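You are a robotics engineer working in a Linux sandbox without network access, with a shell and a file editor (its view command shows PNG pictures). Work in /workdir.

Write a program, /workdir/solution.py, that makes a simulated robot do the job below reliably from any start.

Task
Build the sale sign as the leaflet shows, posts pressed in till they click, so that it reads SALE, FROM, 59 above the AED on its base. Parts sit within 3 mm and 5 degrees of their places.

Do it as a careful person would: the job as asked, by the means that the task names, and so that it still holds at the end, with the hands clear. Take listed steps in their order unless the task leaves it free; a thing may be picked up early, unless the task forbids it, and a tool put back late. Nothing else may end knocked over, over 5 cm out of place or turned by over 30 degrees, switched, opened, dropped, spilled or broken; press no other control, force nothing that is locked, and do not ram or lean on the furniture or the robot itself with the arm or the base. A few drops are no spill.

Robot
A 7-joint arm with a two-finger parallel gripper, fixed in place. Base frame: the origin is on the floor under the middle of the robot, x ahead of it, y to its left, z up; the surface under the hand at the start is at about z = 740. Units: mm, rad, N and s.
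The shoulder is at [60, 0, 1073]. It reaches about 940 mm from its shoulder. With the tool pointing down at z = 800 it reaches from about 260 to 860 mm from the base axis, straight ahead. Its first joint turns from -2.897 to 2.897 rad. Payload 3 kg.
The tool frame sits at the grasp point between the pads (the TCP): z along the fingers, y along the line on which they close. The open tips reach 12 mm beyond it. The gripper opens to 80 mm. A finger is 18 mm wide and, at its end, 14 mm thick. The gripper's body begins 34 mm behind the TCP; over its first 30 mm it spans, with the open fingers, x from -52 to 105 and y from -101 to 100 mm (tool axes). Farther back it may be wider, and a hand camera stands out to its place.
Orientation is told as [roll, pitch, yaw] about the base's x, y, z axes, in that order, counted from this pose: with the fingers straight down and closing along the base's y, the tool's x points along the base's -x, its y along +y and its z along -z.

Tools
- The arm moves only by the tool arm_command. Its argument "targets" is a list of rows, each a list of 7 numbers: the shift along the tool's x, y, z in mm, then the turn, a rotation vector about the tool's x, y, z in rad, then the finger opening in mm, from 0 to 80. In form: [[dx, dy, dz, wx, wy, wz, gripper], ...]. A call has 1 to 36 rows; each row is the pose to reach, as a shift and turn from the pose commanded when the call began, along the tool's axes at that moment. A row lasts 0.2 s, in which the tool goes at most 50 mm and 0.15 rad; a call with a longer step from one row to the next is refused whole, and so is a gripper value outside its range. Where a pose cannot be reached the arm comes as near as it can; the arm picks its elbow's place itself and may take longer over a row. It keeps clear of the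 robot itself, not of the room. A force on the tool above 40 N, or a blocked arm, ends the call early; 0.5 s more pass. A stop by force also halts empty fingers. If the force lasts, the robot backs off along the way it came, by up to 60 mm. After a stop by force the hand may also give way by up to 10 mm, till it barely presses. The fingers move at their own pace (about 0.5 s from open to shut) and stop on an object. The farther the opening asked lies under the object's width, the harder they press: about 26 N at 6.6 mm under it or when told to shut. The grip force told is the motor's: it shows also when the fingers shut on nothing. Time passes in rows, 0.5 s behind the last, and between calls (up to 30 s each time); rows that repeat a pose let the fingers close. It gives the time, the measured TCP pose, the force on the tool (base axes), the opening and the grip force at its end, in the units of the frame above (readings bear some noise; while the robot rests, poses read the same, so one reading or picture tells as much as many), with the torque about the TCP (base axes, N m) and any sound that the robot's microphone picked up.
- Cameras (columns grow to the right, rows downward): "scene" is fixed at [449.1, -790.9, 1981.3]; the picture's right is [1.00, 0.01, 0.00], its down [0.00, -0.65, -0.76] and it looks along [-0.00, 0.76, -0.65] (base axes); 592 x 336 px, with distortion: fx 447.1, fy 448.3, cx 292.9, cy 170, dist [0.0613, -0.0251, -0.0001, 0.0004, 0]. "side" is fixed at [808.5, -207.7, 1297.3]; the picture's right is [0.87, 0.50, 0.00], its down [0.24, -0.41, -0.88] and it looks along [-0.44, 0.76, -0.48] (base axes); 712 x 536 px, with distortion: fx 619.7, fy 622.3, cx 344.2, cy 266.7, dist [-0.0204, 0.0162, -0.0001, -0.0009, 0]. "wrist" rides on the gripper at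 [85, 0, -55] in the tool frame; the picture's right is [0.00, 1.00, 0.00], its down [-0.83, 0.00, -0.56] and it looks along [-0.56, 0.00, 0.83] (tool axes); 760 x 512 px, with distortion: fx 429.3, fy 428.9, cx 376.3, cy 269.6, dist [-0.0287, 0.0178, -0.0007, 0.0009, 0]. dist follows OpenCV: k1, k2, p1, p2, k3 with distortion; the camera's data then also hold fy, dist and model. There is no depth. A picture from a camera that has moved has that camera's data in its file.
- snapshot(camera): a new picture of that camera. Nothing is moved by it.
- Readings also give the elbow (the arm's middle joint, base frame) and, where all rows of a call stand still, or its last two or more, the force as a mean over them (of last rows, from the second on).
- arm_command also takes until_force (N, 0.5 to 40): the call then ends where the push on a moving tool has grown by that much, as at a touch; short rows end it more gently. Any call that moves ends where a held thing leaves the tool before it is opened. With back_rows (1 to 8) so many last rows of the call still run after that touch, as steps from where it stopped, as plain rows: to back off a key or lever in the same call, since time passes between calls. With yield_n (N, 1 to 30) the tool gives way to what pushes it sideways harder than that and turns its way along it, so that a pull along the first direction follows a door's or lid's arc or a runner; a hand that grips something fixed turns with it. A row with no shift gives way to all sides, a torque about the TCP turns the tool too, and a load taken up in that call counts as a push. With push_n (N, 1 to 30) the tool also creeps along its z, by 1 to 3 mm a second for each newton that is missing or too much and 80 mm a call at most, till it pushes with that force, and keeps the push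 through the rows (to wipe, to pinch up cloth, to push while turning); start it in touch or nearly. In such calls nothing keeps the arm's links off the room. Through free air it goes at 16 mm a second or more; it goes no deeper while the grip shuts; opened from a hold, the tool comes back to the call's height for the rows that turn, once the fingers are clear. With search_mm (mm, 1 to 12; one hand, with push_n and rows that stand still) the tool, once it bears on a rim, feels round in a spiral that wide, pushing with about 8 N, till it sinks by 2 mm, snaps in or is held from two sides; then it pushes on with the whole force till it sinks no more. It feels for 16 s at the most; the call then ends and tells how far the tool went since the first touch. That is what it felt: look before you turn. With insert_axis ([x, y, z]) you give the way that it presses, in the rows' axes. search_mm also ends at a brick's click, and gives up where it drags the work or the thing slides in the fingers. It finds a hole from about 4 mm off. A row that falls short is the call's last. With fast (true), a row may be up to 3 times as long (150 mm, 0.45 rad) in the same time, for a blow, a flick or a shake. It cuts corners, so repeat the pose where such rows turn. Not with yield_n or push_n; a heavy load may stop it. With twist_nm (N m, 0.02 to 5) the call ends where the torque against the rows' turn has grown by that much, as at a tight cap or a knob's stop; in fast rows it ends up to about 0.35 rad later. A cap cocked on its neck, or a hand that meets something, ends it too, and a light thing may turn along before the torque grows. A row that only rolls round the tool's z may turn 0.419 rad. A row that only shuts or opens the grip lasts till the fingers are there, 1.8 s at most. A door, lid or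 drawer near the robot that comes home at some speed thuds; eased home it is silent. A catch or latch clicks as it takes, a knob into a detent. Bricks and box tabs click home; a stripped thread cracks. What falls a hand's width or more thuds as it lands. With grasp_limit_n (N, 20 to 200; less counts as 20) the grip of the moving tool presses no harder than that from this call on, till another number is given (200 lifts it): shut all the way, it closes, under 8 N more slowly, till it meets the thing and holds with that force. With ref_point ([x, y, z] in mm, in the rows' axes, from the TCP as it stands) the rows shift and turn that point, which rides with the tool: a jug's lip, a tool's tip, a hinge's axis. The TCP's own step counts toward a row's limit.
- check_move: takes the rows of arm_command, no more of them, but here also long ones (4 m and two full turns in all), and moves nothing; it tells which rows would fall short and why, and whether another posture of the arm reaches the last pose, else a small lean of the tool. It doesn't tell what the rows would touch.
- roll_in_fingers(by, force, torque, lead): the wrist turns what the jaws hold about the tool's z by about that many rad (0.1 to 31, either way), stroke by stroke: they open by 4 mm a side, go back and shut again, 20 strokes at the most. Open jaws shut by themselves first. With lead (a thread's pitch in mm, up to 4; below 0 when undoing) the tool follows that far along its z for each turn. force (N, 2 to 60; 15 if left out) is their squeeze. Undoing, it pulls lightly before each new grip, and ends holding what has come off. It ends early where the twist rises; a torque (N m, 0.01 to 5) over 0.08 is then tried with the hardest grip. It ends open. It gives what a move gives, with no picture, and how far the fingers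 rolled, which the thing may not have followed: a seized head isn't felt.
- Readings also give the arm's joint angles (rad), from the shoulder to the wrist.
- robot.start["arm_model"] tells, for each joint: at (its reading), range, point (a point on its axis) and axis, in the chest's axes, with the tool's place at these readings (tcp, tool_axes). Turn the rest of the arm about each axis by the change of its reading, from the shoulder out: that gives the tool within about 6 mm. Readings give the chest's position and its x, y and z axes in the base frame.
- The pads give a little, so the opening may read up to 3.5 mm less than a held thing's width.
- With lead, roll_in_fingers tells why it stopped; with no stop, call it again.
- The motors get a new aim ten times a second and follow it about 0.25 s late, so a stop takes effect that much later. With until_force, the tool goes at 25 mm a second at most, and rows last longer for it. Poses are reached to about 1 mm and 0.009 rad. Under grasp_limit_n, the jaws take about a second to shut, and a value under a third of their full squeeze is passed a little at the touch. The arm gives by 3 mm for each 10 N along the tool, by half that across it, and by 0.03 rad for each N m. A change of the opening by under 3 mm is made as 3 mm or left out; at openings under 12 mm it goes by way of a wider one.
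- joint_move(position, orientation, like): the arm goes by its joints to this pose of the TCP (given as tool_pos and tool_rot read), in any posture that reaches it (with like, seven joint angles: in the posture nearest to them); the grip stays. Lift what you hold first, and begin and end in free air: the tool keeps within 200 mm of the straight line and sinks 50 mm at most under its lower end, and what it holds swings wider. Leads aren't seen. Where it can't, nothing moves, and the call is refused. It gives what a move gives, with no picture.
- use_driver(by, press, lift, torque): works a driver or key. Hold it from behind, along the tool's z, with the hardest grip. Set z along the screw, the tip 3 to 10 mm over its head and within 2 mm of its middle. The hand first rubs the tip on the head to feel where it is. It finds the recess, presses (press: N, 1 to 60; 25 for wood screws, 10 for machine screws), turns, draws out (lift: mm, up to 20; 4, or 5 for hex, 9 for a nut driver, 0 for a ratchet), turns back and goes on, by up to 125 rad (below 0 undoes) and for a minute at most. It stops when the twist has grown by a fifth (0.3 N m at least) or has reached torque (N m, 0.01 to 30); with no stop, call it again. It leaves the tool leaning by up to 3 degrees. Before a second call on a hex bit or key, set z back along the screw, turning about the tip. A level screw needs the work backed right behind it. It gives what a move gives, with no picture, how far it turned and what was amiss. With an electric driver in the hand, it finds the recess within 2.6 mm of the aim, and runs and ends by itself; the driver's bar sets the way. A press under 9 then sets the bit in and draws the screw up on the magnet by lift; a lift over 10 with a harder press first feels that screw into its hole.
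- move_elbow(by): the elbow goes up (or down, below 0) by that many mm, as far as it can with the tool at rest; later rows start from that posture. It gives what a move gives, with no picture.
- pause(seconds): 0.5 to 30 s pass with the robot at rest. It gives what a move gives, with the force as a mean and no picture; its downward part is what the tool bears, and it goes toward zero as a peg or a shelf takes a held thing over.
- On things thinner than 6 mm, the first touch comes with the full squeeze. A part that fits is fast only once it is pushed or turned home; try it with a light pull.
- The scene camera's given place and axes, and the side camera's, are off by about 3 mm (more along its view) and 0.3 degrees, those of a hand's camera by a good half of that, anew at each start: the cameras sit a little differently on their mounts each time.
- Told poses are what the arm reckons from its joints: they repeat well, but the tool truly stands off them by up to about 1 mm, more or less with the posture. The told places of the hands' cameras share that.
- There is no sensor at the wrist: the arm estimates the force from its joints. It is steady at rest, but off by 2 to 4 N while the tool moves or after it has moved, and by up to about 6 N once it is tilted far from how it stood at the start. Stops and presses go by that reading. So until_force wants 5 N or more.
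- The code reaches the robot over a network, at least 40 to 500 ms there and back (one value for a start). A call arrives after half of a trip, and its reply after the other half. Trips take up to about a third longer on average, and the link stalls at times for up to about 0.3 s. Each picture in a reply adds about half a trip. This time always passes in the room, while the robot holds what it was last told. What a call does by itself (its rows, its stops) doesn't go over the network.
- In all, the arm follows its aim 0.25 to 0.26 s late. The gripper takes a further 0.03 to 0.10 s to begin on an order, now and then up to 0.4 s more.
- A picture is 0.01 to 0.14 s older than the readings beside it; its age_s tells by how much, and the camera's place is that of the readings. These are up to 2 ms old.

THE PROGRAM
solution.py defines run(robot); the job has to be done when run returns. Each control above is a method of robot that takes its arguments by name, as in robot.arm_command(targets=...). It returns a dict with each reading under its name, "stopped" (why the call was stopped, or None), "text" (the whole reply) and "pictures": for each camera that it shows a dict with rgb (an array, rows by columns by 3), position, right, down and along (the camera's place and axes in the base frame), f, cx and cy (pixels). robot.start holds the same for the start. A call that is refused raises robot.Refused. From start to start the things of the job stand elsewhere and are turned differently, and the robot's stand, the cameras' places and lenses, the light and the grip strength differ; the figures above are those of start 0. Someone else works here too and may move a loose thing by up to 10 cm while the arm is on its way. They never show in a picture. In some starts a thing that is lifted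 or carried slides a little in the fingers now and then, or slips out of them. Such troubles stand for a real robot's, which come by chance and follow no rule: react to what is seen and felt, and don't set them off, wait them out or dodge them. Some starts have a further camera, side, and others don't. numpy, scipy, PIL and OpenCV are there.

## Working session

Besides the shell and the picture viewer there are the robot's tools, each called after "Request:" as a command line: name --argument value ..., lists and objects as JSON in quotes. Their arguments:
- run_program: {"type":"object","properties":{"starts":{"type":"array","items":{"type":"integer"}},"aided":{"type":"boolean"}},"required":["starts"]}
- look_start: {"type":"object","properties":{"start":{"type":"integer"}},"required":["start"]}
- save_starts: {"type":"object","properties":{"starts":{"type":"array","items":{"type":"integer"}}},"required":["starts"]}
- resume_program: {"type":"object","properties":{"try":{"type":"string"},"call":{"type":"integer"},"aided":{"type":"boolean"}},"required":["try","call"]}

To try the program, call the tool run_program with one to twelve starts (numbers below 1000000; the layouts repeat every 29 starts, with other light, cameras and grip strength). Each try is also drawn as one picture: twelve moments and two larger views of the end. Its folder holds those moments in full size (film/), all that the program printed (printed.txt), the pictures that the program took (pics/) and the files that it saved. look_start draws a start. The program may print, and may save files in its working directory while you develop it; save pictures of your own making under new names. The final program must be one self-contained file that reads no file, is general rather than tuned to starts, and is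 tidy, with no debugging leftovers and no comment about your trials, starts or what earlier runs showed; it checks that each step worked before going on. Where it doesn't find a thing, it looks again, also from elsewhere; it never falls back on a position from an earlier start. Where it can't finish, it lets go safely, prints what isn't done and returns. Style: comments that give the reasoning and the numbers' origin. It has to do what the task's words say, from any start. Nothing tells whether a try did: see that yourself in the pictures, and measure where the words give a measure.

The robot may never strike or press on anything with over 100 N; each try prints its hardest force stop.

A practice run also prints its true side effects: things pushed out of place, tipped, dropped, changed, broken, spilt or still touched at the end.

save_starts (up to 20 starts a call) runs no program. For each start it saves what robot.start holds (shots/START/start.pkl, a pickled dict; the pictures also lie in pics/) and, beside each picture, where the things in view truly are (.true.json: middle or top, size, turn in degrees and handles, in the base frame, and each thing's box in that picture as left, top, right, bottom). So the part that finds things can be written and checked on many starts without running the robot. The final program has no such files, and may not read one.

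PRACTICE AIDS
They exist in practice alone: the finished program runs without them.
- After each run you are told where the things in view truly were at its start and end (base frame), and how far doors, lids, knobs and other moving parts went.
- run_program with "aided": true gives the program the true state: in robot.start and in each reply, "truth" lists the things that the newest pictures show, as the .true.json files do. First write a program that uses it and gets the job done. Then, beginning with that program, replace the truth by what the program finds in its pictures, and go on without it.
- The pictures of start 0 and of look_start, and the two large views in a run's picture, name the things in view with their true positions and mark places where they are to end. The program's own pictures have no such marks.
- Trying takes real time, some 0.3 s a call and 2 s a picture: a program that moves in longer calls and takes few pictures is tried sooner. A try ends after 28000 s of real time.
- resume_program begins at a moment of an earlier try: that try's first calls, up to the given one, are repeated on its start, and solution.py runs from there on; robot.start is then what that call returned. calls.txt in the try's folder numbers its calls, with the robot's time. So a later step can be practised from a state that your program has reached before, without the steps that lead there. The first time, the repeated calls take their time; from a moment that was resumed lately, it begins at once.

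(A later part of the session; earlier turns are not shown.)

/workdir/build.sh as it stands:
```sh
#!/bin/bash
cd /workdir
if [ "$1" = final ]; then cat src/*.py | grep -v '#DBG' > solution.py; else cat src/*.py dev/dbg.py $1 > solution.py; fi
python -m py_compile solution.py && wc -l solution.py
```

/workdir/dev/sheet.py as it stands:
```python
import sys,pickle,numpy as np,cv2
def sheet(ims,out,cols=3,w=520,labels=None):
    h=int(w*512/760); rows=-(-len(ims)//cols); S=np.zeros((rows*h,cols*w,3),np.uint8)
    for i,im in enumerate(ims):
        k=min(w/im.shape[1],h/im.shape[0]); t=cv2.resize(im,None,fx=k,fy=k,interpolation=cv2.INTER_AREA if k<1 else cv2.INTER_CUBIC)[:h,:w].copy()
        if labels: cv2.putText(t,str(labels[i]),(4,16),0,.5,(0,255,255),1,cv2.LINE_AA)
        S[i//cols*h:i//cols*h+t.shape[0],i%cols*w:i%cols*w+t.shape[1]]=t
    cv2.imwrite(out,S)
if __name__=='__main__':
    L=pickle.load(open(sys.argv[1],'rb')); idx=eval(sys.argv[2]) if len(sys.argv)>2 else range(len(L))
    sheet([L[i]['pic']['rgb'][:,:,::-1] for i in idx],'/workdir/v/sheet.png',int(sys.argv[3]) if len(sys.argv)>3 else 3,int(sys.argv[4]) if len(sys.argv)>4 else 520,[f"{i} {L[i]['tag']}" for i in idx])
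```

```bash
cd /workdir && cat src/00_head.py src/50_plan.py src/60_steps.py src/70_arm.py
```

```text
import contextlib
import dataclasses
import functools
import itertools

import cv2
import numpy as np
from scipy.spatial.transform import Rotation

# ----------------------------------------------------------------------------
# Where the arm can go
# ----------------------------------------------------------------------------

# The hand in the tool frame, from its description and from pictures of it.
HAND = skin([box(21, 103, (-34, -66)), box(29, 103, (-66, -105)), box(38, 95, (-105, -150)),   # body
             box((-53, -28), 35, (-40, -80)),                           # the box on its back
             box((72, 110), 15, (-46, -84)), box((28, 85), 8, (-66, -100))], 8)     # camera and stalk
TABLE_TOP = Thing("table", Shape([box(1, 1, 1)]), at(z=TABLE))
TABLE_TOP.shape.hull = np.array([box(2000, 2000, (-300, 0))])
FAR = 50.0      # more room than this makes no difference


def distance(points, things):
    """From each point to the nearest of the things; below 0 inside one."""
    flat = points.reshape(-1, 3)
    nearest = np.full(len(flat), 2 * FAR + 20)
    for thing in things:
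        p = carry(inv(thing.T), flat)
        hull = thing.shape.hull
        near = np.nonzero(((p > hull[:, 0].min(0) - nearest.max()) & (p < hull[:, 1].max(0) + nearest.max())).all(1))[0]
        for low, high in hull:
            beyond = np.maximum(low - p[near], p[near] - high)
            nearest[near] = np.minimum(nearest[near], norm(np.maximum(beyond, 0), axis=1) + np.minimum(beyond.max(1), 0))
    return nearest.reshape(points.shape[:-1])


def room(poses, points, things):
    """For each pose, the least distance of points that ride with it from the things."""
    poses = np.array(poses)
    return distance(points @ poses[:, :3, :3].transpose(0, 2, 1) + poses[:, None, :3, 3], things).min(1)


def hand_room(poses, opening, things):
    """Room left once the hand is given 4 mm and the fingers, which have to come close, 1 mm."""
    things = things + [TABLE_TOP]
    return np.minimum(room(poses, HAND, things) - 4, room(poses, skin(finger_boxes(opening), 6), things) - 1)


def line(A, B, step=20.0):
    """Poses from A to B, both included."""
    change = untwist(inv(A) @ B)
    count = int(max(norm(change[:3]), norm(change[3:]) * 150) / step) + 2
    return [A @ twist(change * share) for share in np.linspace(0, 1, count)]


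class Kinematics:
    """The arm as robot.start["arm_model"] describes it, for many postures at once."""

    def __init__(self, start):
        model = start["arm_model"]
        chest = pose(start["chest position"], np.array(start["chest axes"]).T)
        self.zero = np.array(model["at"])
        self.low, self.high = np.array(model["range"]).T + [[0.05], [-0.05]]
        self.low[3] = 0.72          # the elbow is straight at 0.47; stopping here costs 6 mm of reach
        self.point = carry(chest, model["point"])
        self.axis = np.array(model["axis"]) @ chest[:3, :3].T
        self.axis /= norm(self.axis, axis=1, keepdims=True)
        self.cross = np.cross(np.eye(3)[None], self.axis[:, None])
        self.tool = chest @ pose(model["tcp"], np.array(model["tool_axes"]).T)
        self.shoulder = self.point[1]
        # Balls (link, middle, radius) round elbow, forearm and wrist. The forearm bulges to one side.
        elbow, wrist, tcp = self.point[3], self.point[4], self.tool[:3, 3]
        hinge, forearm, side, back = self.axis[3], self.axis[4], self.axis[5], -self.tool[:3, 2]
        head = tcp + back * ((wrist - tcp) @ back)
        balls = ([(3, elbow + hinge * s, 62) for s in (-55, 0, 55)]
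                 + [(4, wrist - forearm * s, 60) for s in (220, 270, 320)]
                 + [(4, wrist - forearm * s + side * out, r) for s, out, r in ((180, 45, 50), (140, 70, 40), (100, 80, 38), (55, 85, 42))]
                 + [(4, wrist + side * s, 52) for s in (-20, 15, 50, 85)]
                 + [(5, (wrist + head) / 2, 52)] + [(5, head + back * s, 50) for s in (-25, 10, 45)]
                 + [(6, tcp + back * s, 48) for s in (125, 150)])
        self.ball_link, self.ball_middle, self.ball_radius = (np.array(column) for column in zip(*balls))

    def links(self, q):
        """How each link has moved since the start: (postures, 7, 4, 4)."""
        turn = (np.atleast_2d(q) - self.zero)[..., None, None]
        R = np.eye(3) + np.sin(turn) * self.cross + (1 - np.cos(turn)) * (self.cross @ self.cross)
        T = np.zeros(R.shape[:2] + (4, 4))
        T[..., :3, :3], T[..., 3, 3] = R, 1
        T[..., :3, 3] = self.point - (R @ self.point[..., None])[..., 0]
        for j in range(1, 7):
            T[:, j] = T[:, j - 1] @ T[:, j]
        return T

    def forward(self, q):
        return self.links(q)[:, 6] @ self.tool

    def balls(self, q):
        L = self.links(q)[:, self.ball_link]
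        return (L[..., :3, :3] @ self.ball_middle[..., None])[..., 0] + L[..., :3, 3]

    def room(self, q, things):
        """Room left once the arm is given 10 mm."""
        return (distance(self.balls(q), things + [TABLE_TOP]) - self.ball_radius).min(1) - 10

    def solve(self, goal, seeds):
        """The least change of each seed that reaches the goal, and which of them do."""
        q = np.clip(np.atleast_2d(seeds), self.low, self.high)
        for _ in range(25):
            L = self.links(q)
            T = L[:, 6] @ self.tool
            turn = Rotation.from_matrix(goal[:3, :3] @ T[:, :3, :3].transpose(0, 2, 1)).as_rotvec()
            miss = np.c_[(goal[:3, 3] - T[:, :3, 3]) / 300, turn]       # 300 mm weigh as 1 rad
            good = norm(miss, axis=1) < 1e-3
            if good.all():
                break
            axis = (L[..., :3, :3] @ self.axis[..., None])[..., 0]
            point = (L[..., :3, :3] @ self.point[..., None])[..., 0] + L[..., :3, 3]
            J = np.concatenate([np.cross(axis, T[:, None, :3, 3] - point) / 300, axis], 2)
            for _ in range(2):      # the second time without the joints that push on their limits
                step = (J @ np.linalg.solve(J.transpose(0, 2, 1) @ J + 3e-4 * np.eye(6), miss[..., None]))[..., 0]
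                J = J * ~(((q <= self.low) & (step < 0)) | ((q >= self.high) & (step > 0)))[..., None]
            q = np.clip(q + step * np.minimum(1, 0.4 / (abs(step).max(1, keepdims=True) + 1e-9)), self.low, self.high)
        return q, good

    def within_reach(self, T):
        """A quick test: shoulder to wrist is 713 mm at most, and the wrist lies 207 behind and 88 beside the TCP."""
        p = carry(inv(T), self.shoulder)
        return np.hypot(np.hypot(p[0], p[1]) - 88, p[2] + 207) < 713

    def seeds(self, T):
        """Postures with the elbow above, swung more or less to either side."""
        x, y = T[:2, 3] - self.shoulder[:2]
        bearing, stretch = np.arctan2(y, x), np.clip(np.hypot(x, y) / 800, 0.5, 1)
        roll = bearing - yaw_of(T @ pose(axes=FINGERS_DOWN))
        seeds = []
        for swing in (0, -0.4, 0.4, -0.8, 0.8, -1.3, 1.3):
            last = wrap(roll + swing * 0.3 + 0.785) - 0.785
            seeds.append([bearing - swing * 0.6, 2 * stretch - 1.1, swing, 3.9 - 2.9 * stretch, -swing * 0.5, 1.0, last])
        return np.array(seeds)

    def follow(self, poses, things, seeds=None):
        """The best postures along these poses, with their cost; None if out of reach or in collision."""
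        if not all(self.within_reach(T) for T in poses):
            return None
        q = self.seeds(poses[0]) if seeds is None else np.atleast_2d(seeds)
        path = np.zeros((len(q), 0, 7))
        for T in poses:
            q, good = self.solve(T, q)
            q, path = q[good], np.concatenate([path, q[:, None]], 1)[good]
            if not len(q):
                return None
        free = self.room(path.reshape(-1, 7), things).reshape(len(q), -1).min(1)
        slack = np.minimum(path - self.low, self.high - path).min((1, 2))
        cost = abs(q[:, 2]) + 0.06 * np.maximum(30 - free, 0) + 6 * np.maximum(0.2 - slack, 0) + 1e3 * (free < 0)
        return (cost.min(), path[cost.argmin()]) if cost.min() < 1e3 else None

    def route(self, q_from, q_to, opening, things, load):
        """A free way between two postures: straight up, over by the joints, straight down.

        Gives the postures of the joint moves; the first lies above q_from and the last above q_to.
        `load` are the points, in the tool frame, of what the hand holds.
        """
        def spare(q):
            poses = self.forward(q)
            free = np.minimum(hand_room(poses, opening, things), self.room(q, things))
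            return free if load is None else np.minimum(free, room(poses, load, things + [TABLE_TOP]) - 4)

        def rungs(q):
            """Postures above this one. Far out, the arm gets higher if it draws in a little as it rises."""
            T, ladders = self.forward(q)[0], []
            inward = (self.shoulder - T[:3, 3]) * (1, 1, 0)
            for slant in (0, 0.12, 0.3):
                found = [q]
                for height in range(25, 330, 25):
                    above, good = self.solve(at(*height * (UP + slant * inward / norm(inward))) @ T, found[-1])
                    if not good[0]:
                        break
                    found.append(above[0])
                free = spare(np.array(found))
                blocked = np.cumsum(free < min(free[0], 3) - 2) > 0
                ladders.append([q for q, f, b in zip(found, free, blocked) if f > 10 and not b])
                if len(ladders[-1]) > 6:
                    break
            return max(ladders, key=len)

        def free_between(a, b):
            q = np.linspace(a, b, int(abs(b - a) @ (40, 40, 25, 25, 15, 15, 8)) + 2)
            return all(spare(q[k::4]).min() > 10 for k in (2, 0, 1, 3) if k < len(q))

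        ups, downs = rungs(np.array(q_from)), rungs(np.array(q_to))
        for i, j in sorted(itertools.product(range(0, len(ups)), range(0, len(downs))), key=sum):
            if (i % 2 == 0 or i == len(ups) - 1) and (j % 2 == 0 or j == len(downs) - 1) and free_between(ups[i], downs[j]):
                return [ups[i], downs[j]]
        # Far out the arm cannot go high, so draw in towards the robot on the way.
        for up, down in zip(ups[-1:] + ups[:1], downs[-1:] + downs[:1]) if ups and downs else ():
            for lean, bend in ((-0.1, 1.5), (-0.3, 1.7), (-0.6, 2.0), (0.1, 1.9)):
                a, b = ([q[0] + 0.7 * q[2], lean, 0, bend, 0, np.pi - bend + lean, q[6]] for q in (up, down))
                for way in ([up, (np.array(a) + b) / 2, down], [up, a, down], [up, b, down], [up, a, b, down]):
                    way = np.array(way)
                    if all(free_between(p, q) for p, q in zip(way, way[1:])):
                        return list(way)
        return None


# ----------------------------------------------------------------------------
# How each part may be taken and put in
# ----------------------------------------------------------------------------

@dataclasses.dataclass(eq=False)
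class Step:
    """One part and its place. Poses of the place are in the frame of the base."""
    part: Thing
    places: list        # the poses that would do
    grips: list         # (cost, tool pose in the part's frame)
    opening: float      # of the fingers, to come and to go
    entry: float        # how far above its place the part begins to go in
    slide: float = 0.0  # how much of that way it may slide by itself


@dataclasses.dataclass
class Stroke:
    """A straight way down: where it begins and ends, and the posture at its beginning."""
    cost: float
    top: np.ndarray
    end: np.ndarray
    posture: np.ndarray


TILTS = (0, -0.15, 0.15, -0.3, 0.3)     # in the plane of the pads: gains reach or room


def grips_at(height, offsets, tilts=TILTS):
    """Grips from above, either way round. An offset is towards the camera, which then sees that end."""
    return sorted(((abs(tilt) * 8 + cost, at(yaw=flip) @ hand_pose(-offset, 0, height, pitch=tilt))
                   for offset, cost in offsets for tilt in tilts for flip in (0, np.pi)), key=lambda grip: grip[0])


def post_step(post, sockets):
    # 13 mm below the top, the pads lie fully on the post and the pin stays 8 mm off the hand's body.
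    return Step(post, [at(x, 0, BASE_TOP, yaw) for x in sockets for yaw in (0, np.pi)],
                grips_at(post.shape.boxes[0, 1, 2] - 13, [(0, 0)]), opening=36, entry=TENON)


def card_step(card, x, z):
    # The hand cannot follow a card all the way down between the posts. It is let go
    # once both its edges run at least 16 mm deep in their grooves.
    number = card.shape is NUMBER
    offsets = [(0, 0), (4, 0.05), (-4, 0.05), (15, 0.5)] if number else [(15, 0), (0, 0.1), (36, 0.2), (57, 0.6), (-57, 2.5)]
    return Step(card, [at(x, 0, BASE_TOP + z)], grips_at(card.shape.high[2] - 7, offsets), opening=22,
                entry=LONG - z, slide=(SHORT if number else LONG - z) - 16)


def bar_step(bar):
    # The tips stay 3 mm above the table.
    return Step(bar, [at(0, 0, BASE_TOP + LONG, yaw) for yaw in (0, np.pi)],
                grips_at(15, [(28, 0), (50, 0.6), (70, 1.2), (-40, 2.5)]), opening=44, entry=PIN)


class Planner:
    def __init__(self, kinematics, scene):
        self.kinematics, self.scene = kinematics, scene

    def stroke(self, top, end, opening, things):
        if not (self.kinematics.within_reach(top) and self.kinematics.within_reach(end)):
            return None
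        poses = line(top, end, 25)
        free = hand_room(poses, opening, things).min()
        found = free >= 0 and self.kinematics.follow(poses, things)
        return Stroke(found[0] + 0.1 * max(5 - free, 0), top, end, found[1][0]) if found else None

    def descent(self, thing, grip, opening, short=0):
        """Down to a grip (or so far short of it), from where the tips are 15 mm above all that stands beside it."""
        end = raised(thing.T @ grip, short)
        neighbours = self.scene.contents(thing.on or thing) + [thing]
        height = max(carry(t.T, t.shape.skin)[:, 2].max() for t in neighbours) + 27
        return self.stroke(raised(end, max(height - end[2, 3], 40)), end, opening, self.scene.things())

    def insertion(self, step, place, grip):
        """From 15 mm above the entry down to where the part is let go."""
        home, things = self.scene.base.T @ place @ grip, self.scene.things(but=[step.part])
        top = raised(home, step.entry + 15)
        if not self.kinematics.within_reach(top):
            return None
        slides = np.arange(0, step.slide + 1, 4.0)[::-1]
        free = np.minimum.accumulate(hand_room([raised(home, s) for s in slides], step.opening, things))
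        if free[0] < 0:
            return None
        slide = slides[free >= min(free[0], 2)].min()
        stroke = self.stroke(top, raised(home, slide), step.opening, things)
        if stroke:
            stroke.cost += slide / 60
        return stroke

    def transfer(self, step, thorough=True):
        """The best way to do a step: (grip, descent, place, insertion), or None."""
        best, found = np.inf, None
        for cost, grip in step.grips:
            if cost > best - 0.3 or (found and not thorough):
                break
            descent = self.descent(step.part, grip, step.opening)
            for place in step.places if descent else ():
                insertion = self.insertion(step, place, grip)
                if insertion and cost + descent.cost + insertion.cost < best:
                    best, found = cost + descent.cost + insertion.cost, (grip, descent, place, insertion)
        return found

    def possible(self, steps):
        """Whether these steps could be done in turn."""
        if not steps:
            return True
        step, base = steps[0], self.scene.base
        taken = [t.local[:3, 3] for t in self.scene.contents(base)]
        for spot in {tuple(p[:3, 3]) for p in step.places if all(norm(p[:3, 3] - t) > 10 for t in taken)}:
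            places = [p for p in step.places if tuple(p[:3, 3]) == spot]
            if self.transfer(dataclasses.replace(step, places=places), thorough=False):
                with self.scene.supposing():
                    step.part.on, step.part.local = base, places[0]
                    if self.possible(steps[1:]):
                        return True
        return False

    def roomy(self, step, limit):
        """Whether a grip that costs less than the limit would do, with 10 mm of reach to spare: a slide is not exact."""
        spot = step.part.T[:2, 3] - self.kinematics.shoulder[:2]
        farther = at(*spot * 10 / norm(spot)) @ step.part.T
        grips = [(cost, grip) for cost, grip in step.grips if cost < limit and self.kinematics.within_reach(farther @ grip)]
        return self.transfer(dataclasses.replace(step, grips=grips), thorough=False) is not None

    def handles(self, thing):
        """Where a thing can be taken hold of to slide it: (grip, opening, pressed from above)."""
        def grips(xs, y, height, opening):
            return [(hand_pose(x, y, height, flip), opening, False) for x in xs for flip in (0, np.pi)]

        scene = self.scene
        if thing is scene.rack:     # by its front rails, the hand's body just above the strips
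            return grips((10, -35, 55), SLOTS[0], RAIL_TOP + 7, 38)
        if thing is scene.base:
            return grips((0, -41, 41), 0, BASE_TOP - 4, 60)
        if thing is scene.holder:
            return grips((0, -30, -60, 30, 60), 0, HOLDER_TOP - 3, 58)
        # A bar that lies beyond all grips is drawn in under the two fingertips, the hand leaning.
        tips = [(hand_pose(0, 0, 16, yaw, lean) @ at(9 * np.sign(lean), 0, -12), 60, True)
                for lean in (0.25, -0.25, 0.4, -0.4, 0.55, -0.55, 0.7) for yaw in (-np.pi / 2, np.pi / 2)]
        return grips((0, -40, 40, -75, 75), 0, 15, 44) + tips

    def slide(self, thing, descent, opening, goal):
        """Whether the hand can take the thing from that descent to the goal, and rise there."""
        others = self.scene.things(but=[thing] + self.scene.contents(thing))
        poses = [T @ inv(thing.T) @ descent.end for T in line(thing.T, goal)]
        poses.append(raised(poses[-1], 30))
        return (hand_room(poses, opening, others).min() >= 0
                and self.kinematics.follow(line(descent.top, descent.end, 40) + poses, others, descent.posture) is not None)

    def shift(self, thing, good, goals=None):
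        """The least slide of a thing after which good() holds: (descent, opening, pressed, goal), or None."""
        scene, shoulder = self.scene, self.kinematics.shoulder[:2]
        if goals is None:
            turn, step = (0.3, 18) if thing is scene.bar else (0.2, 14)
            changes = grid(np.arange(-12, 13) * step, np.arange(-12, 13) * step, np.arange(-2, 3) * turn)
            changes = changes[np.argsort(norm(changes * (1, 1, 160), axis=1))][1:]
            goals = [at(x, y) @ thing.T @ at(yaw=yaw) for x, y, yaw in changes if np.hypot(x, y) <= 12 * step]
            goals = [T for T in goals if norm(T[:2, 3] - shoulder) < norm(thing.T[:2, 3] - shoulder) + 1]
        moving = [thing] + scene.contents(thing)
        points = np.vstack([carry(inv(thing.T) @ t.T, t.shape.skin[::3]) for t in moving])
        others, handles = scene.things(but=moving), None
        need = min(10, room([thing.T], points, others)[0] - 1)
        for goal in goals:
            if room([goal], points, others)[0] < need:
                continue
            with scene.supposing():
                thing.T = goal
                useful = good()
            if not useful or room(line(thing.T, goal, 10), points, others).min() < need:
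                continue
            if handles is None:
                handles = [(self.descent(thing, grip, opening, 3 * pressed), opening, pressed)
                           for grip, opening, pressed in self.handles(thing)]
                handles = [handle for handle in handles if handle[0]]
            if not handles:
                break
            for descent, opening, pressed in handles:
                if self.slide(thing, descent, opening, goal):
                    return descent, opening, pressed, goal
        return None

    def viewpoint(self, point, bearings, slants, distances, opening):
        """A free pose from which the camera looks at the point; the earlier of each choice is preferred."""
        things = self.scene.things()
        for (i, bearing), (j, slant), (k, far) in sorted(
                itertools.product(*map(enumerate, (bearings, slants, distances))), key=lambda c: sum(n for n, _ in c)):
            T = hand_pose(0, 0, 0, bearing, CAMERA_SLANT - slant)
            T[:3, 3] = point - carry(T @ CAMERA, [0, -0.1 * far, far])      # a little above the fingers in the picture
            if self.kinematics.within_reach(T) and hand_room([T], opening, things)[0] > 20:
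                found = self.kinematics.follow([T], things)
                if found and found[0] < 2:
                    return T, found[1][0]
        return None


# ----------------------------------------------------------------------------
# Moving
# ----------------------------------------------------------------------------

class Trouble(Exception):
    """Something did not go as planned; the step may be tried again."""


class GiveUp(Exception):
    """The job cannot be finished."""


class Arm:
    """The robot's controls, in terms of tool poses."""

    def __init__(self, robot):
        self.robot, self.grip, self.clicks = robot, 80.0, 0
        self.note(robot.start)
        self.aim = self.T

    def note(self, reply):
        self.T = pose(reply["tool_pos"], Rotation.from_euler("xyz", reply["tool_rot"]).as_matrix() @ FINGERS_DOWN)
        self.q, self.opening = np.array(reply["joint angles"]), reply["opening"]
        self.force, self.stopped = np.array(reply["contact_force"]), reply["stopped"]
        heard = [line for line in reply["text"].splitlines() if line.startswith("heard")]
        self.clicks += any("snap" in line or "click" in line for line in heard)
        if self.stopped:        # the robot then takes the pose that it has as the commanded one
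            self.aim = self.T
        odd(reply)  #DBG

    def move(self, goal, step=30.0, **options):
        """Straight to a pose. Tells whether the move ran to its end."""
        while True:
            change = untwist(inv(self.aim) @ goal)
            count = int(max(norm(change[:3]) / step, norm(change[3:]) / 0.1)) + 1
            rows = [[*(change * (i + 1) / count).tolist(), self.grip] for i in range(min(count, 36))]
            self.aim = self.aim @ twist(rows[-1][:6])
            self.note(self.robot.arm_command(targets=rows, **options))
            if self.stopped or count <= 36:
                return not self.stopped

    def lower(self, depth, force, step=3.0):
        """Down (or up) till a touch with this force. Tells whether there was one."""
        return not self.move(raised(self.aim, -depth), step, until_force=force)

    def jump(self, goal, posture):
        """To a pose by the joints."""
        turn = Rotation.from_matrix(goal[:3, :3] @ FINGERS_DOWN).as_euler("xyz")
        try:
            reply = self.robot.joint_move(position=goal[:3, 3].tolist(), orientation=turn.tolist(), like=posture.tolist())
        except self.robot.Refused as refusal:
            raise Trouble(f"a move was refused ({refusal})") from refusal
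        self.aim = goal
        self.note(reply)
        return not self.stopped

    def jaws(self, opening):
        if opening != self.grip:
            self.grip = float(opening)
            self.note(self.robot.arm_command(targets=[[0, 0, 0, 0, 0, 0, self.grip]]))

    def rest(self):
        self.note(self.robot.pause(seconds=0.5))

    def picture(self):
        return self.robot.snapshot(camera="wrist")["pictures"]["wrist"]
```

```bash
cd /workdir && cat src/80_job.py
```

```text
# ----------------------------------------------------------------------------
# The job
# ----------------------------------------------------------------------------

class Job:
    def __init__(self, robot):
        self.arm, self.scene = Arm(robot), Scene()
        self.kinematics = Kinematics(robot.start)
        self.planner = Planner(self.kinematics, self.scene)
        self.mount = np.eye(4)
        self.load = None        # the part in the hand
        self.astray = None      # a thing that was not where it was expected
        self.fell = None        # where a part was when it left the fingers
        self.homes = {}         # where things stood before they were slid

    # ---- getting about

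    def look(self):
        view = View(self.arm.picture(), self.arm.opening, self.mount)
        keep(self, view)  #DBG
        return view

    def standing(self):
        return self.scene.things(but=[self.load])

    def went(self, arrived):
        """Checks a move, and that the load is still there."""
        part = self.load
        if part and self.arm.opening < 1.2:
            self.fell, self.load = self.arm.T @ part.T, None
            part.held, part.local = False, None
            raise Trouble(f"the {part.name} slipped out of the fingers")
        if not arrived:
            raise Trouble(f"a move ended early ({self.arm.stopped})")

    def travel(self, goal, posture):
        arm, forward = self.arm, self.kinematics.forward
        load = carry(self.load.T, self.load.shape.skin) if self.load else None
        way = self.kinematics.route(arm.q, posture, max(arm.grip, arm.opening), self.standing(), load)
        if way is None:
            raise Trouble("there is no free way")
        log("way", len(way), [round(forward(q)[0][2, 3]) for q in way], posture)  #DBG
        rise, sink = (forward(way[i])[0][:3, 3] - forward(q)[0][:3, 3] for i, q in ((0, arm.q), (-1, posture)))
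        if rise[2] > 10:
            self.went(arm.move(at(*rise) @ arm.aim))
        for start, end in zip(way, way[1:]):
            # In short pieces a joint move keeps to the way that was checked.
            pieces = int(abs(end - start)[:6].max() / 0.9) + 1
            for q in np.linspace(start, end, pieces + 1)[1:]:
                self.went(arm.jump(at(*sink) @ goal if np.allclose(q, way[-1]) else forward(q)[0], q))
        if sink[2] > 10:
            self.went(arm.move(goal, 15, until_force=15))
        else:
            arm.rest()

    def view_of(self, point, bearings, slants, distances):
        """A picture of a point from the first of these bearings that can be had, or None."""
        spot = self.planner.viewpoint(np.array(point), bearings, slants, distances, self.arm.grip)
        if spot is None:
            return None
        self.travel(*spot)
        return self.look()

    def bearing(self, point):
        return np.arctan2(*(point[:2] - self.kinematics.shoulder[:2])[::-1])

    def overview(self, bearing, radius=440, height=550):
        """From high above; that is clear of all things, found or not."""
        T = at(*self.kinematics.shoulder[:2], yaw=bearing) @ hand_pose(radius, 0, TABLE + height, pitch=-0.05)
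        self.travel(T, self.kinematics.follow([T], [])[1][0])
        return self.look()

    # ---- finding things

    def survey(self):
        scene, views = self.scene, [self.look()]
        self.went(self.arm.move(raised(self.arm.aim, 100)))
        things = [scene.base, scene.rack, scene.holder, scene.bar]
        for bearings, radius, height in (((1.35, 0.95, 0.55, 0.15, -0.25), 440, 550), ((-0.7, 0.35, 0.75, 1.15, 1.7), 560, 480)):
            views += [self.overview(bearing, radius, height) for bearing in bearings]
            scene.leaflet = find_leaflet(views)
            missing = [thing for thing in things if thing.local is None and not scene.locate(views, thing)]
            if scene.leaflet and not missing:
                break
        if missing:
            raise Trouble("cannot find the " + ", ".join(thing.name for thing in missing))
        views += self.calibrate()
        for view in views:
            view.mount = self.mount
        for thing in things[1:]:
            share = scene.refine(views, thing, 8, 1.5)
            log("refined", thing.name, share)  #DBG
        compare(self)  #DBG

    def calibrate(self):
        """Views of the base from all round show how the camera truly sits on the hand, and which side is the front."""
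        scene, base = self.scene, self.scene.base
        middle, views = carry(base.T, [0, 0, 20]), []
        sides = yaw_of(base.T) + np.pi / 2 * np.arange(4)
        for side in sorted(sides, key=lambda b: wrap(b - self.bearing(middle) - 0.785)):
            views.append(self.view_of(middle, side + np.array([0, 0.3, -0.3, 0.6, -0.6]), (0.5, 0.35, 0.2), (290, 330, 250, 380)))
        views = [view for view in views if view]
        for view in views:
            view.mount = self.mount
        scene.refine(views, base, 8, 2)
        share, _ = fit_edges(views, [base], ON_TABLE, scene.things(), (8, 6, 4, 3, 2, 2), (2, 2, 2, 0.004, 0.004, 0.004))
        self.mount = views[0].mount
        log("mount", len(views), share, untwist(self.mount) * (1, 1, 1, 1e3, 1e3, 1e3))  #DBG
        if share < 0.45 or not scene.face_base(views):
            raise Trouble("cannot make out the base")
        return views

    def read_cards(self):
        rack, views = self.scene.rack, []
        for turn in (0, 0.4, -0.4):
            bearings = yaw_of(rack.T) + np.pi / 2 + turn + np.array([0, 0.25, -0.25, 0.5, -0.5])
            view = self.view_of(carry(rack.T, [0, 40, 50]), bearings, (0.85, 0.7), (330, 400, 470))
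            if view:
                self.check(view, rack)
                if self.scene.read_numbers([view]):
                    return
        raise Trouble("cannot read the number cards")

    def check(self, view, thing):
        """Measures a standing thing anew. If it is not about where it was, it will have to be looked for."""
        before = thing.T
        share = self.scene.refine([view], thing, 4, 1)
        log("check", thing.name, share, untwist(inv(before) @ thing.T)[[0, 1, 5]] * (1, 1, 100))  #DBG
        if share < (0.45 if thing is self.scene.base else 0.55):        # black on black shows fewer edges
            thing.T, self.astray = before, thing
            raise Trouble(f"the {thing.name} is not where it was")

    # ---- sliding things within reach

    def slide(self, thing, plan):
        descent, opening, pressed, goal = plan
        arm = self.arm
        self.homes.setdefault(thing, thing.T)
        log("slide", thing.name, untwist(inv(thing.T) @ goal), pressed)  #DBG
        arm.jaws(opening)
        self.travel(descent.top, descent.posture)
        handle = inv(thing.T) @ descent.end
        self.check(self.look(), thing)
        if not arm.move(thing.T @ handle, 8, until_force=10):
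            raise Trouble(f"the hand met something at the {thing.name}")
        if pressed:
            arm.lower(12, 7)
            log("pressed", arm.T[:3, 3], arm.force)  #DBG
            arm.move(raised(arm.aim, -2.5), 3)
            log("pressed", arm.T[:3, 3], arm.force)  #DBG
        else:
            arm.jaws(0)
        arm.move(goal @ inv(thing.T) @ arm.aim, 6)
        log("slid", arm.T[:3, 3], arm.force, arm.opening)  #DBG
        thing.T = goal
        arm.jaws(opening)
        self.went(arm.move(raised(arm.aim, 30)))
        self.find_again(thing)

    def find_again(self, thing):
        """Looks for a thing near where it was, from one side after the other."""
        middle, views = thing.T[:3, 3], []
        for turn in (0, 0.7, -0.7):
            view = self.view_of(middle, self.bearing(middle) + turn + np.array([0, 0.3, -0.3]), (0.35, 0.5), (480, 420, 540))
            views += [view] if view else []
            if views and self.scene.locate(views, thing, lambda x, y: np.hypot(x - middle[0], y - middle[1]) < 160):
                log("found again", thing.name, thing.T[:3, 3] - middle)  #DBG
                return
        raise Trouble(f"cannot find the {thing.name}")

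    def make_room(self, thing, good, neighbours=()):
        """Slides a thing till good() holds; if it is hemmed in, one of the neighbours gives way first."""
        planner = self.planner
        plan = planner.shift(thing, good)
        for other in () if plan else neighbours:
            with self.scene.supposing():
                other.local = None
                ideal = planner.shift(thing, good)
            aside = ideal and planner.shift(other, lambda: planner.shift(thing, good, [ideal[-1]]))
            if aside:
                self.slide(other, aside)
                plan = planner.shift(thing, good)
                break
        if plan:
            self.slide(thing, plan)
        return plan is not None

    def all_roomy(self, steps, after=()):
        """Whether these steps would be easy to do in turn, once those others are done."""
        with self.scene.supposing():
            for step in [*after, *steps]:
                if step in steps and not self.planner.roomy(step, 2.4 if step.part is self.scene.bar else 0.7):
                    return False
                step.part.on, step.part.local = self.scene.base, self.free_places(step)[0]
        return True

    def free_places(self, step):
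        taken = [t.local[:3, 3] for t in self.scene.contents(self.scene.base) if t is not step.part]
        return [place for place in step.places if all(norm(place[:3, 3] - spot) > 10 for spot in taken)]

    # ---- taking and placing

    def plan(self, step, later):
        """How to do the step; what is out of reach is slid nearer first."""
        scene, part = self.scene, step.part
        for _ in range(3):
            places = self.free_places(step)
            if part is scene.posts[0]:      # the short post must still be able to go in beside it
                places = [place for place in places if self.leaves_room(part, place, later[:2])] or places
            plan = self.planner.transfer(dataclasses.replace(step, places=places))
            if plan:
                return plan
            carrier = part.on or part
            steps = [step] + [s for s in later if s.part.on is carrier]
            neighbours = [t for t in (scene.holder, scene.rack, scene.bar) if t is not carrier]
            if not self.make_room(carrier, lambda: self.all_roomy(steps), neighbours):
                break
        raise Trouble(f"the {part.name} is out of reach")

    def take(self, part, grip, descent, opening):
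        arm, scene = self.arm, self.scene
        arm.jaws(opening)
        self.travel(descent.top, descent.posture)
        view = self.look()
        self.check(view, part.on or part)
        if part.on:
            before = part.T
            share, count = scene.refine_part([view], part)
            log("part", share, count, untwist(inv(before) @ part.T) * (1, 1, 1, 1e3, 1e3, 1e3))  #DBG
            if share < 0.5:
                part.T, self.astray = before, part.on
                raise Trouble(f"the {part.name} is not where it was")
        if not arm.move(self.upright(part) @ grip, 8, until_force=10):
            self.astray = part.on or part
            raise Trouble(f"the hand met something at the {part.name}")
        view = self.look()
        if part.on:
            scene.refine_part([view], part)
        arm.jaws(0)
        width = 2 * part.shape.high[1]
        if not width - 1.8 < arm.opening < width + 1.5:
            arm.jaws(opening)
            self.astray = part.on or part
            raise Trouble(f"the fingers missed the {part.name}")
        # Shutting sets the part square between the pads.
        seen = untwist(inv(view.hand) @ part.T @ grip)
        log("grasp off", seen * (1, 1, 1, 1e3, 1e3, 1e3), arm.opening)  #DBG
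        self.origin = (part.on, part.local)
        part.on, part.held, part.local = None, True, twist(seen * (1, 0, 1, 0, 1, 0)) @ inv(grip)
        self.load = part
        self.went(not arm.lower(-35, 15, 5))
        self.look()  #DBG

    def upright(self, part):
        """A part that leans in its slot comes upright in the grip."""
        return at(*part.T[:3, 3], yaw_of(part.T))

    def put(self, step, place, nudge):
        arm, part, base = self.arm, step.part, self.scene.base
        for _ in range(3):
            insertion = self.planner.insertion(step, place, inv(part.T))
            if insertion is None:
                raise Trouble(f"the {part.name} cannot be put in as it is held")
            self.travel(insertion.top, insertion.posture)
            view, before = self.look(), part.T
            self.check(view, base)
            share = self.scene.refine_held(view, part)
            log("load", share, untwist(part.T @ inv(before)) * (1, 1, 1, 1e3, 1e3, 1e3), "tip", part.T[:3, 3] - before[:3, 3])  #DBG
            if abs(carry(part.T, part.shape.skin) - carry(before, part.shape.skin)).max() < 4:
                break
        slide = insertion.end[2, 3] - (insertion.top[2, 3] - step.entry - 15)
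        for height in (7, 4, 2, 2):
            goal = raised(base.T @ place @ at(*nudge), step.entry + height)
            off = untwist(inv(goal) @ view.hand @ part.T)
            log("off", off * (1, 1, 1, 1e3, 1e3, 1e3))  #DBG
            if height < 7 and norm(off[:2]) < 0.7:
                break
            self.went(arm.move(arm.aim @ inv(view.hand) @ goal @ inv(part.T), 3, until_force=8))
            view = self.look()
            self.check(view, base)

        def height():
            return (inv(base.T @ place) @ arm.T @ part.T)[2, 3]

        arm.clicks = 0
        touched = arm.lower(height() - slide + (3 if slide == 0 else 0), 8, 3)
        self.went(True)
        log("down", touched, height(), slide)  #DBG
        if height() > slide + 4:
            self.went(not arm.lower(height() - step.entry - 15, 20, 5))
            raise Trouble(f"the {part.name} did not go in")
        if part in self.scene.posts:
            for force in (20, 28, 35):
                touched = arm.lower(16, force, 1.5)
                log("press", force, touched, height(), arm.clicks)  #DBG
                if arm.clicks:
                    break
        arm.jaws(step.opening)
        part.held, part.on, part.local, self.load = False, base, place, None
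        self.clear()

    def clear(self):
        """Straight up till the fingers are above the posts."""
        self.went(self.arm.move(raised(self.arm.aim, max(TABLE + BASE_TOP + LONG + PIN + 30 - self.arm.aim[2, 3], 30))))

    def verify(self, step):
        base, part = self.scene.base, step.part
        place = part.local
        sides = yaw_of(base.T) + np.array([np.pi / 2, -np.pi / 2])
        sides = sorted(sides, key=lambda side: abs(wrap(side - self.bearing(base.T[:3, 3]))))
        view = self.view_of(carry(base.T, [0, 0, 120]), [side + turn for turn in (0, 0.35, -0.35, 0.7, -0.7) for side in sides],
                            (0.9, 0.75, 0.6), (370, 430))
        if view is None:
            log("no view")  #DBG
            return True
        self.check(view, base)
        with self.scene.supposing():
            share, count = fit_edges([view], [part], (1, 0.2, 2, 0.003, 0.005, 0.003), self.scene.things())
            log("verify", part.name, share, count, untwist(inv(place) @ part.local) * (1, 1, 1, 1e3, 1e3, 1e3))  #DBG
        return share > 0.5

    def search(self, step, place):
        """Looks for a part that has left the fingers."""
        scene, part, arm = self.scene, step.part, self.arm
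        log("fell", part.name, self.fell[:3, 3])  #DBG
        self.went(arm.move(raised(arm.aim, 25)))
        off = (inv(scene.base.T @ place) @ self.fell)[:3, 3]
        if norm(off[:2]) < 10:
            self.clear()
            part.on, part.local = scene.base, place
            if self.verify(step):
                return
            part.on, part.local = None, None
        views = []
        for turn in (0, 0.9, -0.9):
            middle = np.r_[self.fell[:2, 3], TABLE + 20]
            views.append(self.view_of(middle, self.bearing(middle) + turn + np.array([0, 0.3, -0.3]), (0.5, 0.35, 0.65), (400, 340, 460)))
        views = [view for view in views if view]
        part.on, part.local = self.origin
        if part.on is scene.rack:
            scene.refine(views, scene.rack, 6, 1.5)
            search_edges(views, part, grid(np.arange(-25, 25.1, 1), [0], [0], np.arange(-0.15, 0.151, 0.01), [0], [0]), scene.things())
            share, count = fit_edges(views, [part], (2, 0.7, 1, 0.02, 0.02, 0.01), scene.things())
            log("in slot", share, count, untwist(inv(self.origin[1]) @ part.local))  #DBG
            if share > 0.6:
                return
        part.on, part.local = None, None
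        raise GiveUp(f"cannot find the {part.name}")

    def do(self, step, later):
        """One step, with whatever it takes to get over a mishap."""
        part, place, nudges = step.part, None, itertools.cycle([(0, 0), (0, 0), (1.2, 0), (-1.2, 0), (0, 1), (0, -1)])
        log("==", part.name)  #DBG
        for _ in range(14):
            try:
                if self.astray:
                    thing, self.astray = self.astray, None
                    self.find_again(thing)
                elif part.local is None:
                    self.search(step, place)
                elif part.held:
                    self.put(step, place, next(nudges))
                elif part.on is self.scene.base:
                    if self.verify(step):
                        return
                    raise GiveUp(f"the {part.name} is not seen in its place")
                else:
                    grip, descent, place, insertion = self.plan(step, later)
                    log("plan", grip[:3, 3], grip[:3, 2], place[:3, 3], descent.cost, insertion.cost)  #DBG
                    self.take(part, grip, descent, step.opening)
            except Trouble as trouble:
                print(f"Trying again: {trouble}.")
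                log("TROUBLE", trouble)  #DBG
        raise GiveUp(f"the {part.name} could not be put in")

    def leaves_room(self, part, place, steps):
        with self.scene.supposing():
            part.on, part.local = self.scene.base, place
            return self.planner.possible(steps)

    def placeable(self, steps):
        """Whether each part could be put in with a plain grip, wherever it comes from."""
        with self.scene.supposing():
            for step in steps:
                places = self.free_places(step)
                if not any(self.planner.insertion(step, place, grip) for place in places for cost, grip in step.grips if cost < 0.7):
                    return False
                step.part.on, step.part.local = self.scene.base, places[0]
        return True

    def build(self):
        scene = self.scene
        self.survey()
        self.read_cards()
        five, nine = (next(card for card in scene.numbers if card.name == name) for name in "59")
        outer = (-POST_X, POST_X)
        steps = [post_step(scene.posts[0], outer), post_step(scene.posts[1], [0]), post_step(scene.posts[2], outer),
                 card_step(five, -POST_X / 2, 0), card_step(nine, POST_X / 2, 0),
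                 card_step(scene.strips[0], 0, 100), card_step(scene.strips[1], 0, 140), bar_step(scene.bar)]

        def base_good():
            with scene.supposing():
                spot = scene.base.T[:2, 3] - self.kinematics.shoulder[:2]
                scene.base.T = at(*spot * 8 / norm(spot)) @ scene.base.T
                return self.placeable(steps)

        if not self.placeable(steps):
            self.make_room(scene.base, base_good, [scene.bar])
        if not self.all_roomy(steps[-1:], steps[:-1]):
            self.make_room(scene.bar, lambda: self.all_roomy(steps[-1:], steps[:-1]))
        for i, step in enumerate(steps):
            self.do(step, steps[i + 1:])
        compare(self)  #DBG


def run(robot):
    job = Job(robot)
    try:
        job.build()
    except (Trouble, GiveUp) as trouble:
        print("Not done:", trouble)
        job.arm.rest()  #DBG
        job.look()  #DBG
    finally:  #DBG
        finish()  #DBG
```

```bash
cd /workdir && cat dev/dbg.py dev/load.py dev/mkexp.py dev/world.py dev/show.py; ls; ls tries 2>/dev/null | tail -20
```

```text
import pickle as _pk, time as _time
np.set_printoptions(precision=2, suppress=True, linewidth=200)
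_LOG=[]; _KEPT=[]; _STATE={'t':0,'truth':None}
def _fmt(a):
    if isinstance(a,(float,np.floating)): return '%.2f'%a
    if isinstance(a,np.ndarray): return '['+' '.join('%.1f'%x if abs(x)>=10 else '%.2f'%x for x in a.ravel())+']'
    if isinstance(a,(list,tuple)): return '('+' '.join(_fmt(x) for x in a)+')'
    return str(a)
def log(*a): _LOG.append('%5.0f #%d '%(_STATE['t'],len(_KEPT)-1)+' '.join(_fmt(x) for x in a))
def odd(r):
    _STATE['t']=r['time_s']
    extra=[l for l in r['text'].split('\n') if l.split(':')[0] not in ('time_s','tool_pos','tool_rot','contact_force','torque','opening','finger_force','joint angles','elbow','chest position','chest axes','mean force','stops so far') and not l.startswith('joints allow') and 'changed by as much' not in l and l.strip()]
    if extra: log('  !!',extra)
def _picture(self):
    r=self.robot.snapshot(camera='wrist'); _STATE['truth']=r.get('truth'); return r['pictures']['wrist']
Arm.picture=_picture
def keep(job,view):
    p=dict(view.lens); p['rgb']=cv2.imencode('.png',p['rgb'])[1]
    S=job.scene; every=[S.base,S.holder,S.rack,S.bar]+S.parts
    _KEPT.append(dict(pic=p,opening=view.opening,mount=view.mount,q=job.arm.q,T=job.arm.T,truth=_STATE['truth'],t=_STATE['t'],leaflet=S.leaflet and (S.leaflet.shape.boxes,S.leaflet.T),
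        state=[(t.name,None if t.on is None else every.index(t.on),t.local,t.held) for t in every]))
def compare(job):
    T=_STATE['truth']
    if not T: return
    for t in (T if isinstance(T,list) else T['things']):
        for n,th in (('sign base',job.scene.base),('post holder',job.scene.holder),('card rack',job.scene.rack),('black top bar',job.scene.bar)):
            if t['name']==n and not th.held and th.local is not None: log('truth',n,th.T[:2,3]-t['centre'][:2],np.degrees(wrap(yaw_of(th.T)-np.radians(t['yaw']))))
def finish():
    open('log.txt','w').write('\n'.join(_LOG)+'\n'); _pk.dump(_KEPT,open('kept.pkl','wb'))
from common import *
import time
for f in sorted(glob.glob('/workdir/src/*.py')): exec(compile(open(f).read(),f,'exec'))
def true_pose(T,name,k=0):
    t=[t for t in T if t['name']==name][k]; return at(*t['centre'][:2],TABLE,np.radians(t['yaw']))
def true_fixtures(T):
    return dict(base=true_pose(T,'sign base'),bar=true_pose(T,'black top bar'),holder=true_pose(T,'short post')@at(60),rack=true_pose(T,'red word strip')@at(-10,62.5))
def err(A,B,sym=False):
    d=inv(A)@B; y=np.degrees(yaw_of(d))
    if sym: y=(y+90)%180-90
    return np.r_[d[:2,3],y].round(1)
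def draw(view,items,things,scale=1):
    im=cv2.resize(view.lens['rgb'][:,:,::-1],None,fx=scale,fy=scale,interpolation=cv2.INTER_CUBIC)
    for t in items:
        i,p,w=outline(view,t,things)
        if len(i)==0: continue
        f,n,wt=nearest_edges(view,p,w,2); e=abs(((f-p)*n).sum(1))
        for a,b,c in zip(p,wt,e): cv2.circle(im,tuple(((a+.5)*scale-.5).round().astype(int).tolist()),1,(255,0,0) if b<.1 else (0,255,0) if c<1 else (0,0,255),-1)
    return im
def log(*a): print(*a) if VERBOSE else None
VERBOSE=False
def odd(r): pass
def keep(*a): pass
def compare(*a): pass
def rundir(r,s): return glob.glob(f'/workdir/runs/{r:03d}_start{s}')[0]
_K={}
def kept(r,s):
    if (r,s) not in _K: _K[r,s]=pickle.load(open(rundir(r,s)+'/kept.pkl','rb'))
    return _K[r,s]
def restore(k):
    p=dict(k['pic']); p['rgb']=cv2.imdecode(p['rgb'],1); v=View(p,k['opening'],k['mount']); S=Scene(); every=[S.base,S.holder,S.rack,S.bar]+S.parts
    for t,(n,on,local,held) in zip(every,k['state']): t.name,t.on,t.local,t.held=n,None if on is None else every[on],local,held
    if k['leaflet']: S.leaflet=Thing('leaflet',Shape(k['leaflet'][0],step=50),k['leaflet'][1])
    return v,S
"""mkexp.py run start index expfile : dev build + state of that picture + experiment"""
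from load import *
import os
r,s,i=map(int,sys.argv[1:4]); k=kept(r,s)[i]
st=pickle.load(open(f'/workdir/shots/{s%29}/start.pkl','rb'))
blob=pickle.dumps(dict(state=k['state'],leaflet=k['leaflet'],mount=k['mount']))
open('/tmp/exp.py','w').write(f'''
_BLOB=_pk.loads({blob!r})
def restored(robot):
    job=Job(robot); S=job.scene; every=[S.base,S.holder,S.rack,S.bar]+S.parts
    for t,(n,on,local,held) in zip(every,_BLOB['state']): t.name,t.on,t.local,t.held=n,None if on is None else every[on],local,held
    if _BLOB['leaflet']: S.leaflet=Thing('leaflet',Shape(_BLOB['leaflet'][0],step=50),_BLOB['leaflet'][1])
    job.mount=_BLOB['mount']; job.arm.grip=0.0 if job.arm.opening<1 else job.arm.opening
    return job
def truth_of(name):
    return [(t['centre'],t['yaw'],t['tilt'],t['foot_top_z']) for t in _STATE['truth'] if name in t['name']]
def run(robot):
    try: experiment(restored(robot))
    except Exception:
        import traceback; print(traceback.format_exc())
    finally: finish()
'''+open(sys.argv[4]).read())
os.system('/workdir/build.sh /tmp/exp.py')
from load import *
from lay import layout
import os
if os.path.exists('/workdir/dev/leaflets.pkl'): LEAF=pickle.load(open('/workdir/dev/leaflets.pkl','rb'))
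else:
    LEAF={}
    for s in SURV+[0,13]:
        L=surv(s) if s in SURV else pickle.load(open(f'/workdir/runs/008_start{s}/log.pkl','rb'))
        lf=find_leaflet([View(l['pic'],80,np.eye(4)) for l in L if l['cam']=='wrist']); LEAF[s]=(lf.shape.boxes,lf.T)
    pickle.dump(LEAF,open('/workdir/dev/leaflets.pkl','wb'))
def world(s):
    S=Scene(); F=true_fixtures(layout(s))
    for n,T in F.items(): getattr(S,n).T=T
    if s in LEAF: S.leaflet=Thing('leaflet',Shape(LEAF[s][0],step=50),LEAF[s][1])
    st=pickle.load(open(f'/workdir/shots/{s}/start.pkl','rb')); K=Kinematics(st)
    steps=[post_step(S.posts[0],(-82,82)),post_step(S.posts[1],(0,)),post_step(S.posts[2],(-82,82)),card_step(S.numbers[2],-41,0),card_step(S.numbers[0],41,0),card_step(S.strips[0],0,100),card_step(S.strips[1],0,140),bar_step(S.bar)]
    return S,K,Planner(K,S),steps
from load import *
r,s=int(sys.argv[1]),int(sys.argv[2]); idx=eval(sys.argv[3]); K=kept(r,s); ims=[]
for i in idx:
    v,S=restore(K[i]); ims.append(draw(v,S.things(but=[S.leaflet]) if len(sys.argv)<7 else [],S.things(),2 if len(sys.argv)>5 and int(sys.argv[5])>760 else 1))
sheet(ims,'/workdir/v/sheet.png',int(sys.argv[4]) if len(sys.argv)>4 else 3,int(sys.argv[5]) if len(sys.argv)>5 else 520,list(idx))
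__pycache__
build.sh
chk.py
chk2.py
dev
lib0.py
pics
runs
shots
solution.py
src
start0
v
```

View /workdir/start0/pics/000_side.png

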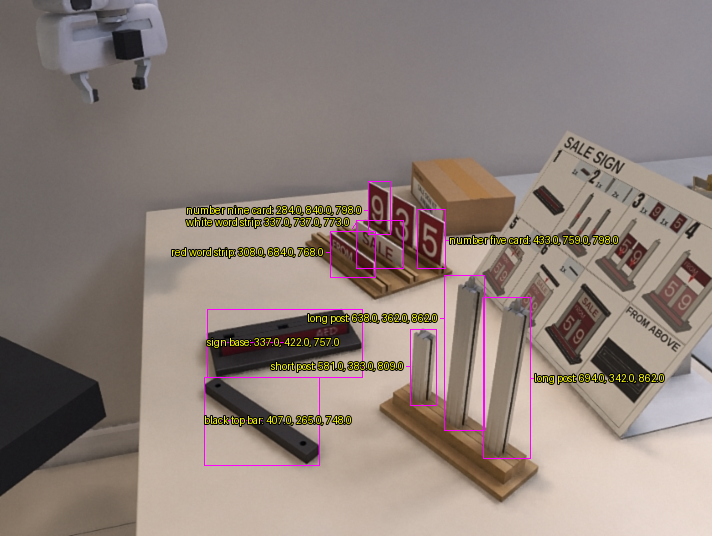

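```bash
cd /workdir && ls runs runs/013_start14 && cat dev/common.py dev/lasts.py && tail -30 runs/013_start14/log.txt && cat runs/013_start14/calls.txt | tail -22 | cut -c1-200
```

```text
runs:
003_start9
004_start9
005_start0
006_start0
007_start0
008_start0
008_start13
009_start1
009_start14
009_start16
009_start18
009_start19
009_start2
009_start21
009_start24
009_start25
009_start5
009_start7
009_start8
010_start0
010_start4
011_start1
011_start10
011_start11
011_start12
011_start2
011_start3
011_start4
011_start5
011_start6
011_start7
011_start8
011_start9
012_start8
013_start1
013_start10
013_start11
013_start13
013_start14
013_start15
013_start16
013_start17
013_start3
013_start5
013_start8
013_start9

runs/013_start14:
calls.txt
film
film.png
kept.pkl
log.txt
pics
printed.txt
solution.py
import sys,glob,pickle,json,numpy as np,cv2
sys.path.insert(0,'/workdir/dev')
from sheet import sheet
np.set_printoptions(precision=2,suppress=True,linewidth=200)
def things(t): return [] if t is None else t if isinstance(t,list) else t['things']
def truths(L):
    D={}
    for l in L:
        for t in things(l['truth']): D[(t['name'],tuple(t['centre']))]=t
    return list(D.values())
SURV=[2,5,8,18,19,24,25,14,16,1,21,7]
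def surv(s): return pickle.load(open(f'/workdir/runs/009_start{s}/log.pkl','rb'))
from load import *
r=int(sys.argv[1]); ims=[]; lab=[]
for a in sys.argv[4:]:
    s,i=(a.split(':')+['-1'])[:2]; v,S=restore(kept(r,int(s))[int(i)]); ims.append(draw(v,S.things(but=[S.leaflet]) if a.count(':')<2 else [],S.things())); lab.append(a)
sheet(ims,'/workdir/v/sheet.png',int(sys.argv[2]),int(sys.argv[3]),lab)
   41 #6 way 2 (966 966) [0.95 0.17 0.00 2.12 0.00 0.95 0.01]
   46 #7 way 2 (966 966) [0.94 0.22 -0.03 2.08 -0.12 0.85 -1.51]
   51 #8 way 2 (965 966) [0.95 0.27 -0.00 2.03 -0.00 0.75 -3.13]
   56 #9 mount 4 0.71 [0.52 -0.39 -1.42 -3.09 1.21 0.30]
   56 #9 label ((0.00 69) (1.00 69))
   56 #9 refined card rack 0.80
   56 #9 refined post holder 0.82
   56 #9 refined top bar 0.92
   56 #9 truth sign base [-1.36 -0.07] 0.45
   56 #9 truth black top bar [-0.84 -0.12] -0.28
   56 #9 truth card rack [-0.80 -0.70] -0.15
   56 #9 truth post holder [-1.10 -0.72] -0.36
   56 #9 way 2 (967 1001) [1.46 0.26 -0.08 1.96 -0.24 0.76 0.99]
   66 #10 check card rack 0.95 [-0.50 -0.35 -0.13]
   66 #10 digit (0.40 0.40) [-85.5 62.7 8.00]
   66 #10 digit (0.00 0.44) [-0.22 62.7 8.00]
   66 #10 digit (0.41 0.00) [85.2 62.8 8.00]
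   66 #10 == first long post
   66 #10 plan [0.00 0.00 179.0] [0.00 0.00 -1.00] [-82.0 0.00 34.0] 0.10 0.00
   68 #10 way 2 (1001 1001) [0.45 0.52 0.00 1.52 0.00 1.11 0.87]
   75 #11 check post holder 0.84 [-0.78 0.32 -0.02]
   75 #11 part 0.76 454 [-0.01 0.17 0.33 -3.49 -0.06 0.54]
   81 #12 grasp off [-0.93 0.25 -0.14 2.99 -2.41 1.04] 15.90
   84 #13 way 2 (1084 986) [0.95 0.43 0.00 1.70 0.00 1.01 -3.13]
   90 #13   !! (heard: thud stopped: the held thing left the tool; the commanded pose is now the measured one)
   90 #13 TROUBLE the first long post slipped out of the fingers
   90 #13 fell first long post [596.3 427.5 860.7]
   91 #13 way 2 (1064 1068) [0.67 0.24 0.00 1.74 0.00 1.26 -0.00]
   95 #14 way 2 (1068 1068) [0.62 0.32 -0.03 1.64 -0.08 1.24 -0.95]
   99 #15 way 2 (1068 1068) [0.72 0.32 0.03 1.64 0.08 1.24 0.95]
36 74.0 s joint_move
37 75.3 s pause
38 75.6 s snapshot
39 79.6 s arm_command
40 79.9 s snapshot
41 81.4 s arm_command
42 83.8 s arm_command
43 84.1 s snapshot
44 86.3 s arm_command
45 90.0 s joint_move
46 91.0 s arm_command
47 93.3 s joint_move
48 94.7 s pause
49 95.1 s snapshot
50 97.7 s joint_move
51 99.0 s pause
52 99.3 s snapshot
53 103.2 s joint_move
54 104.6 s pause
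55 104.9 s snapshot
56 106.4 s pause
57 106.8 s snapshot
```

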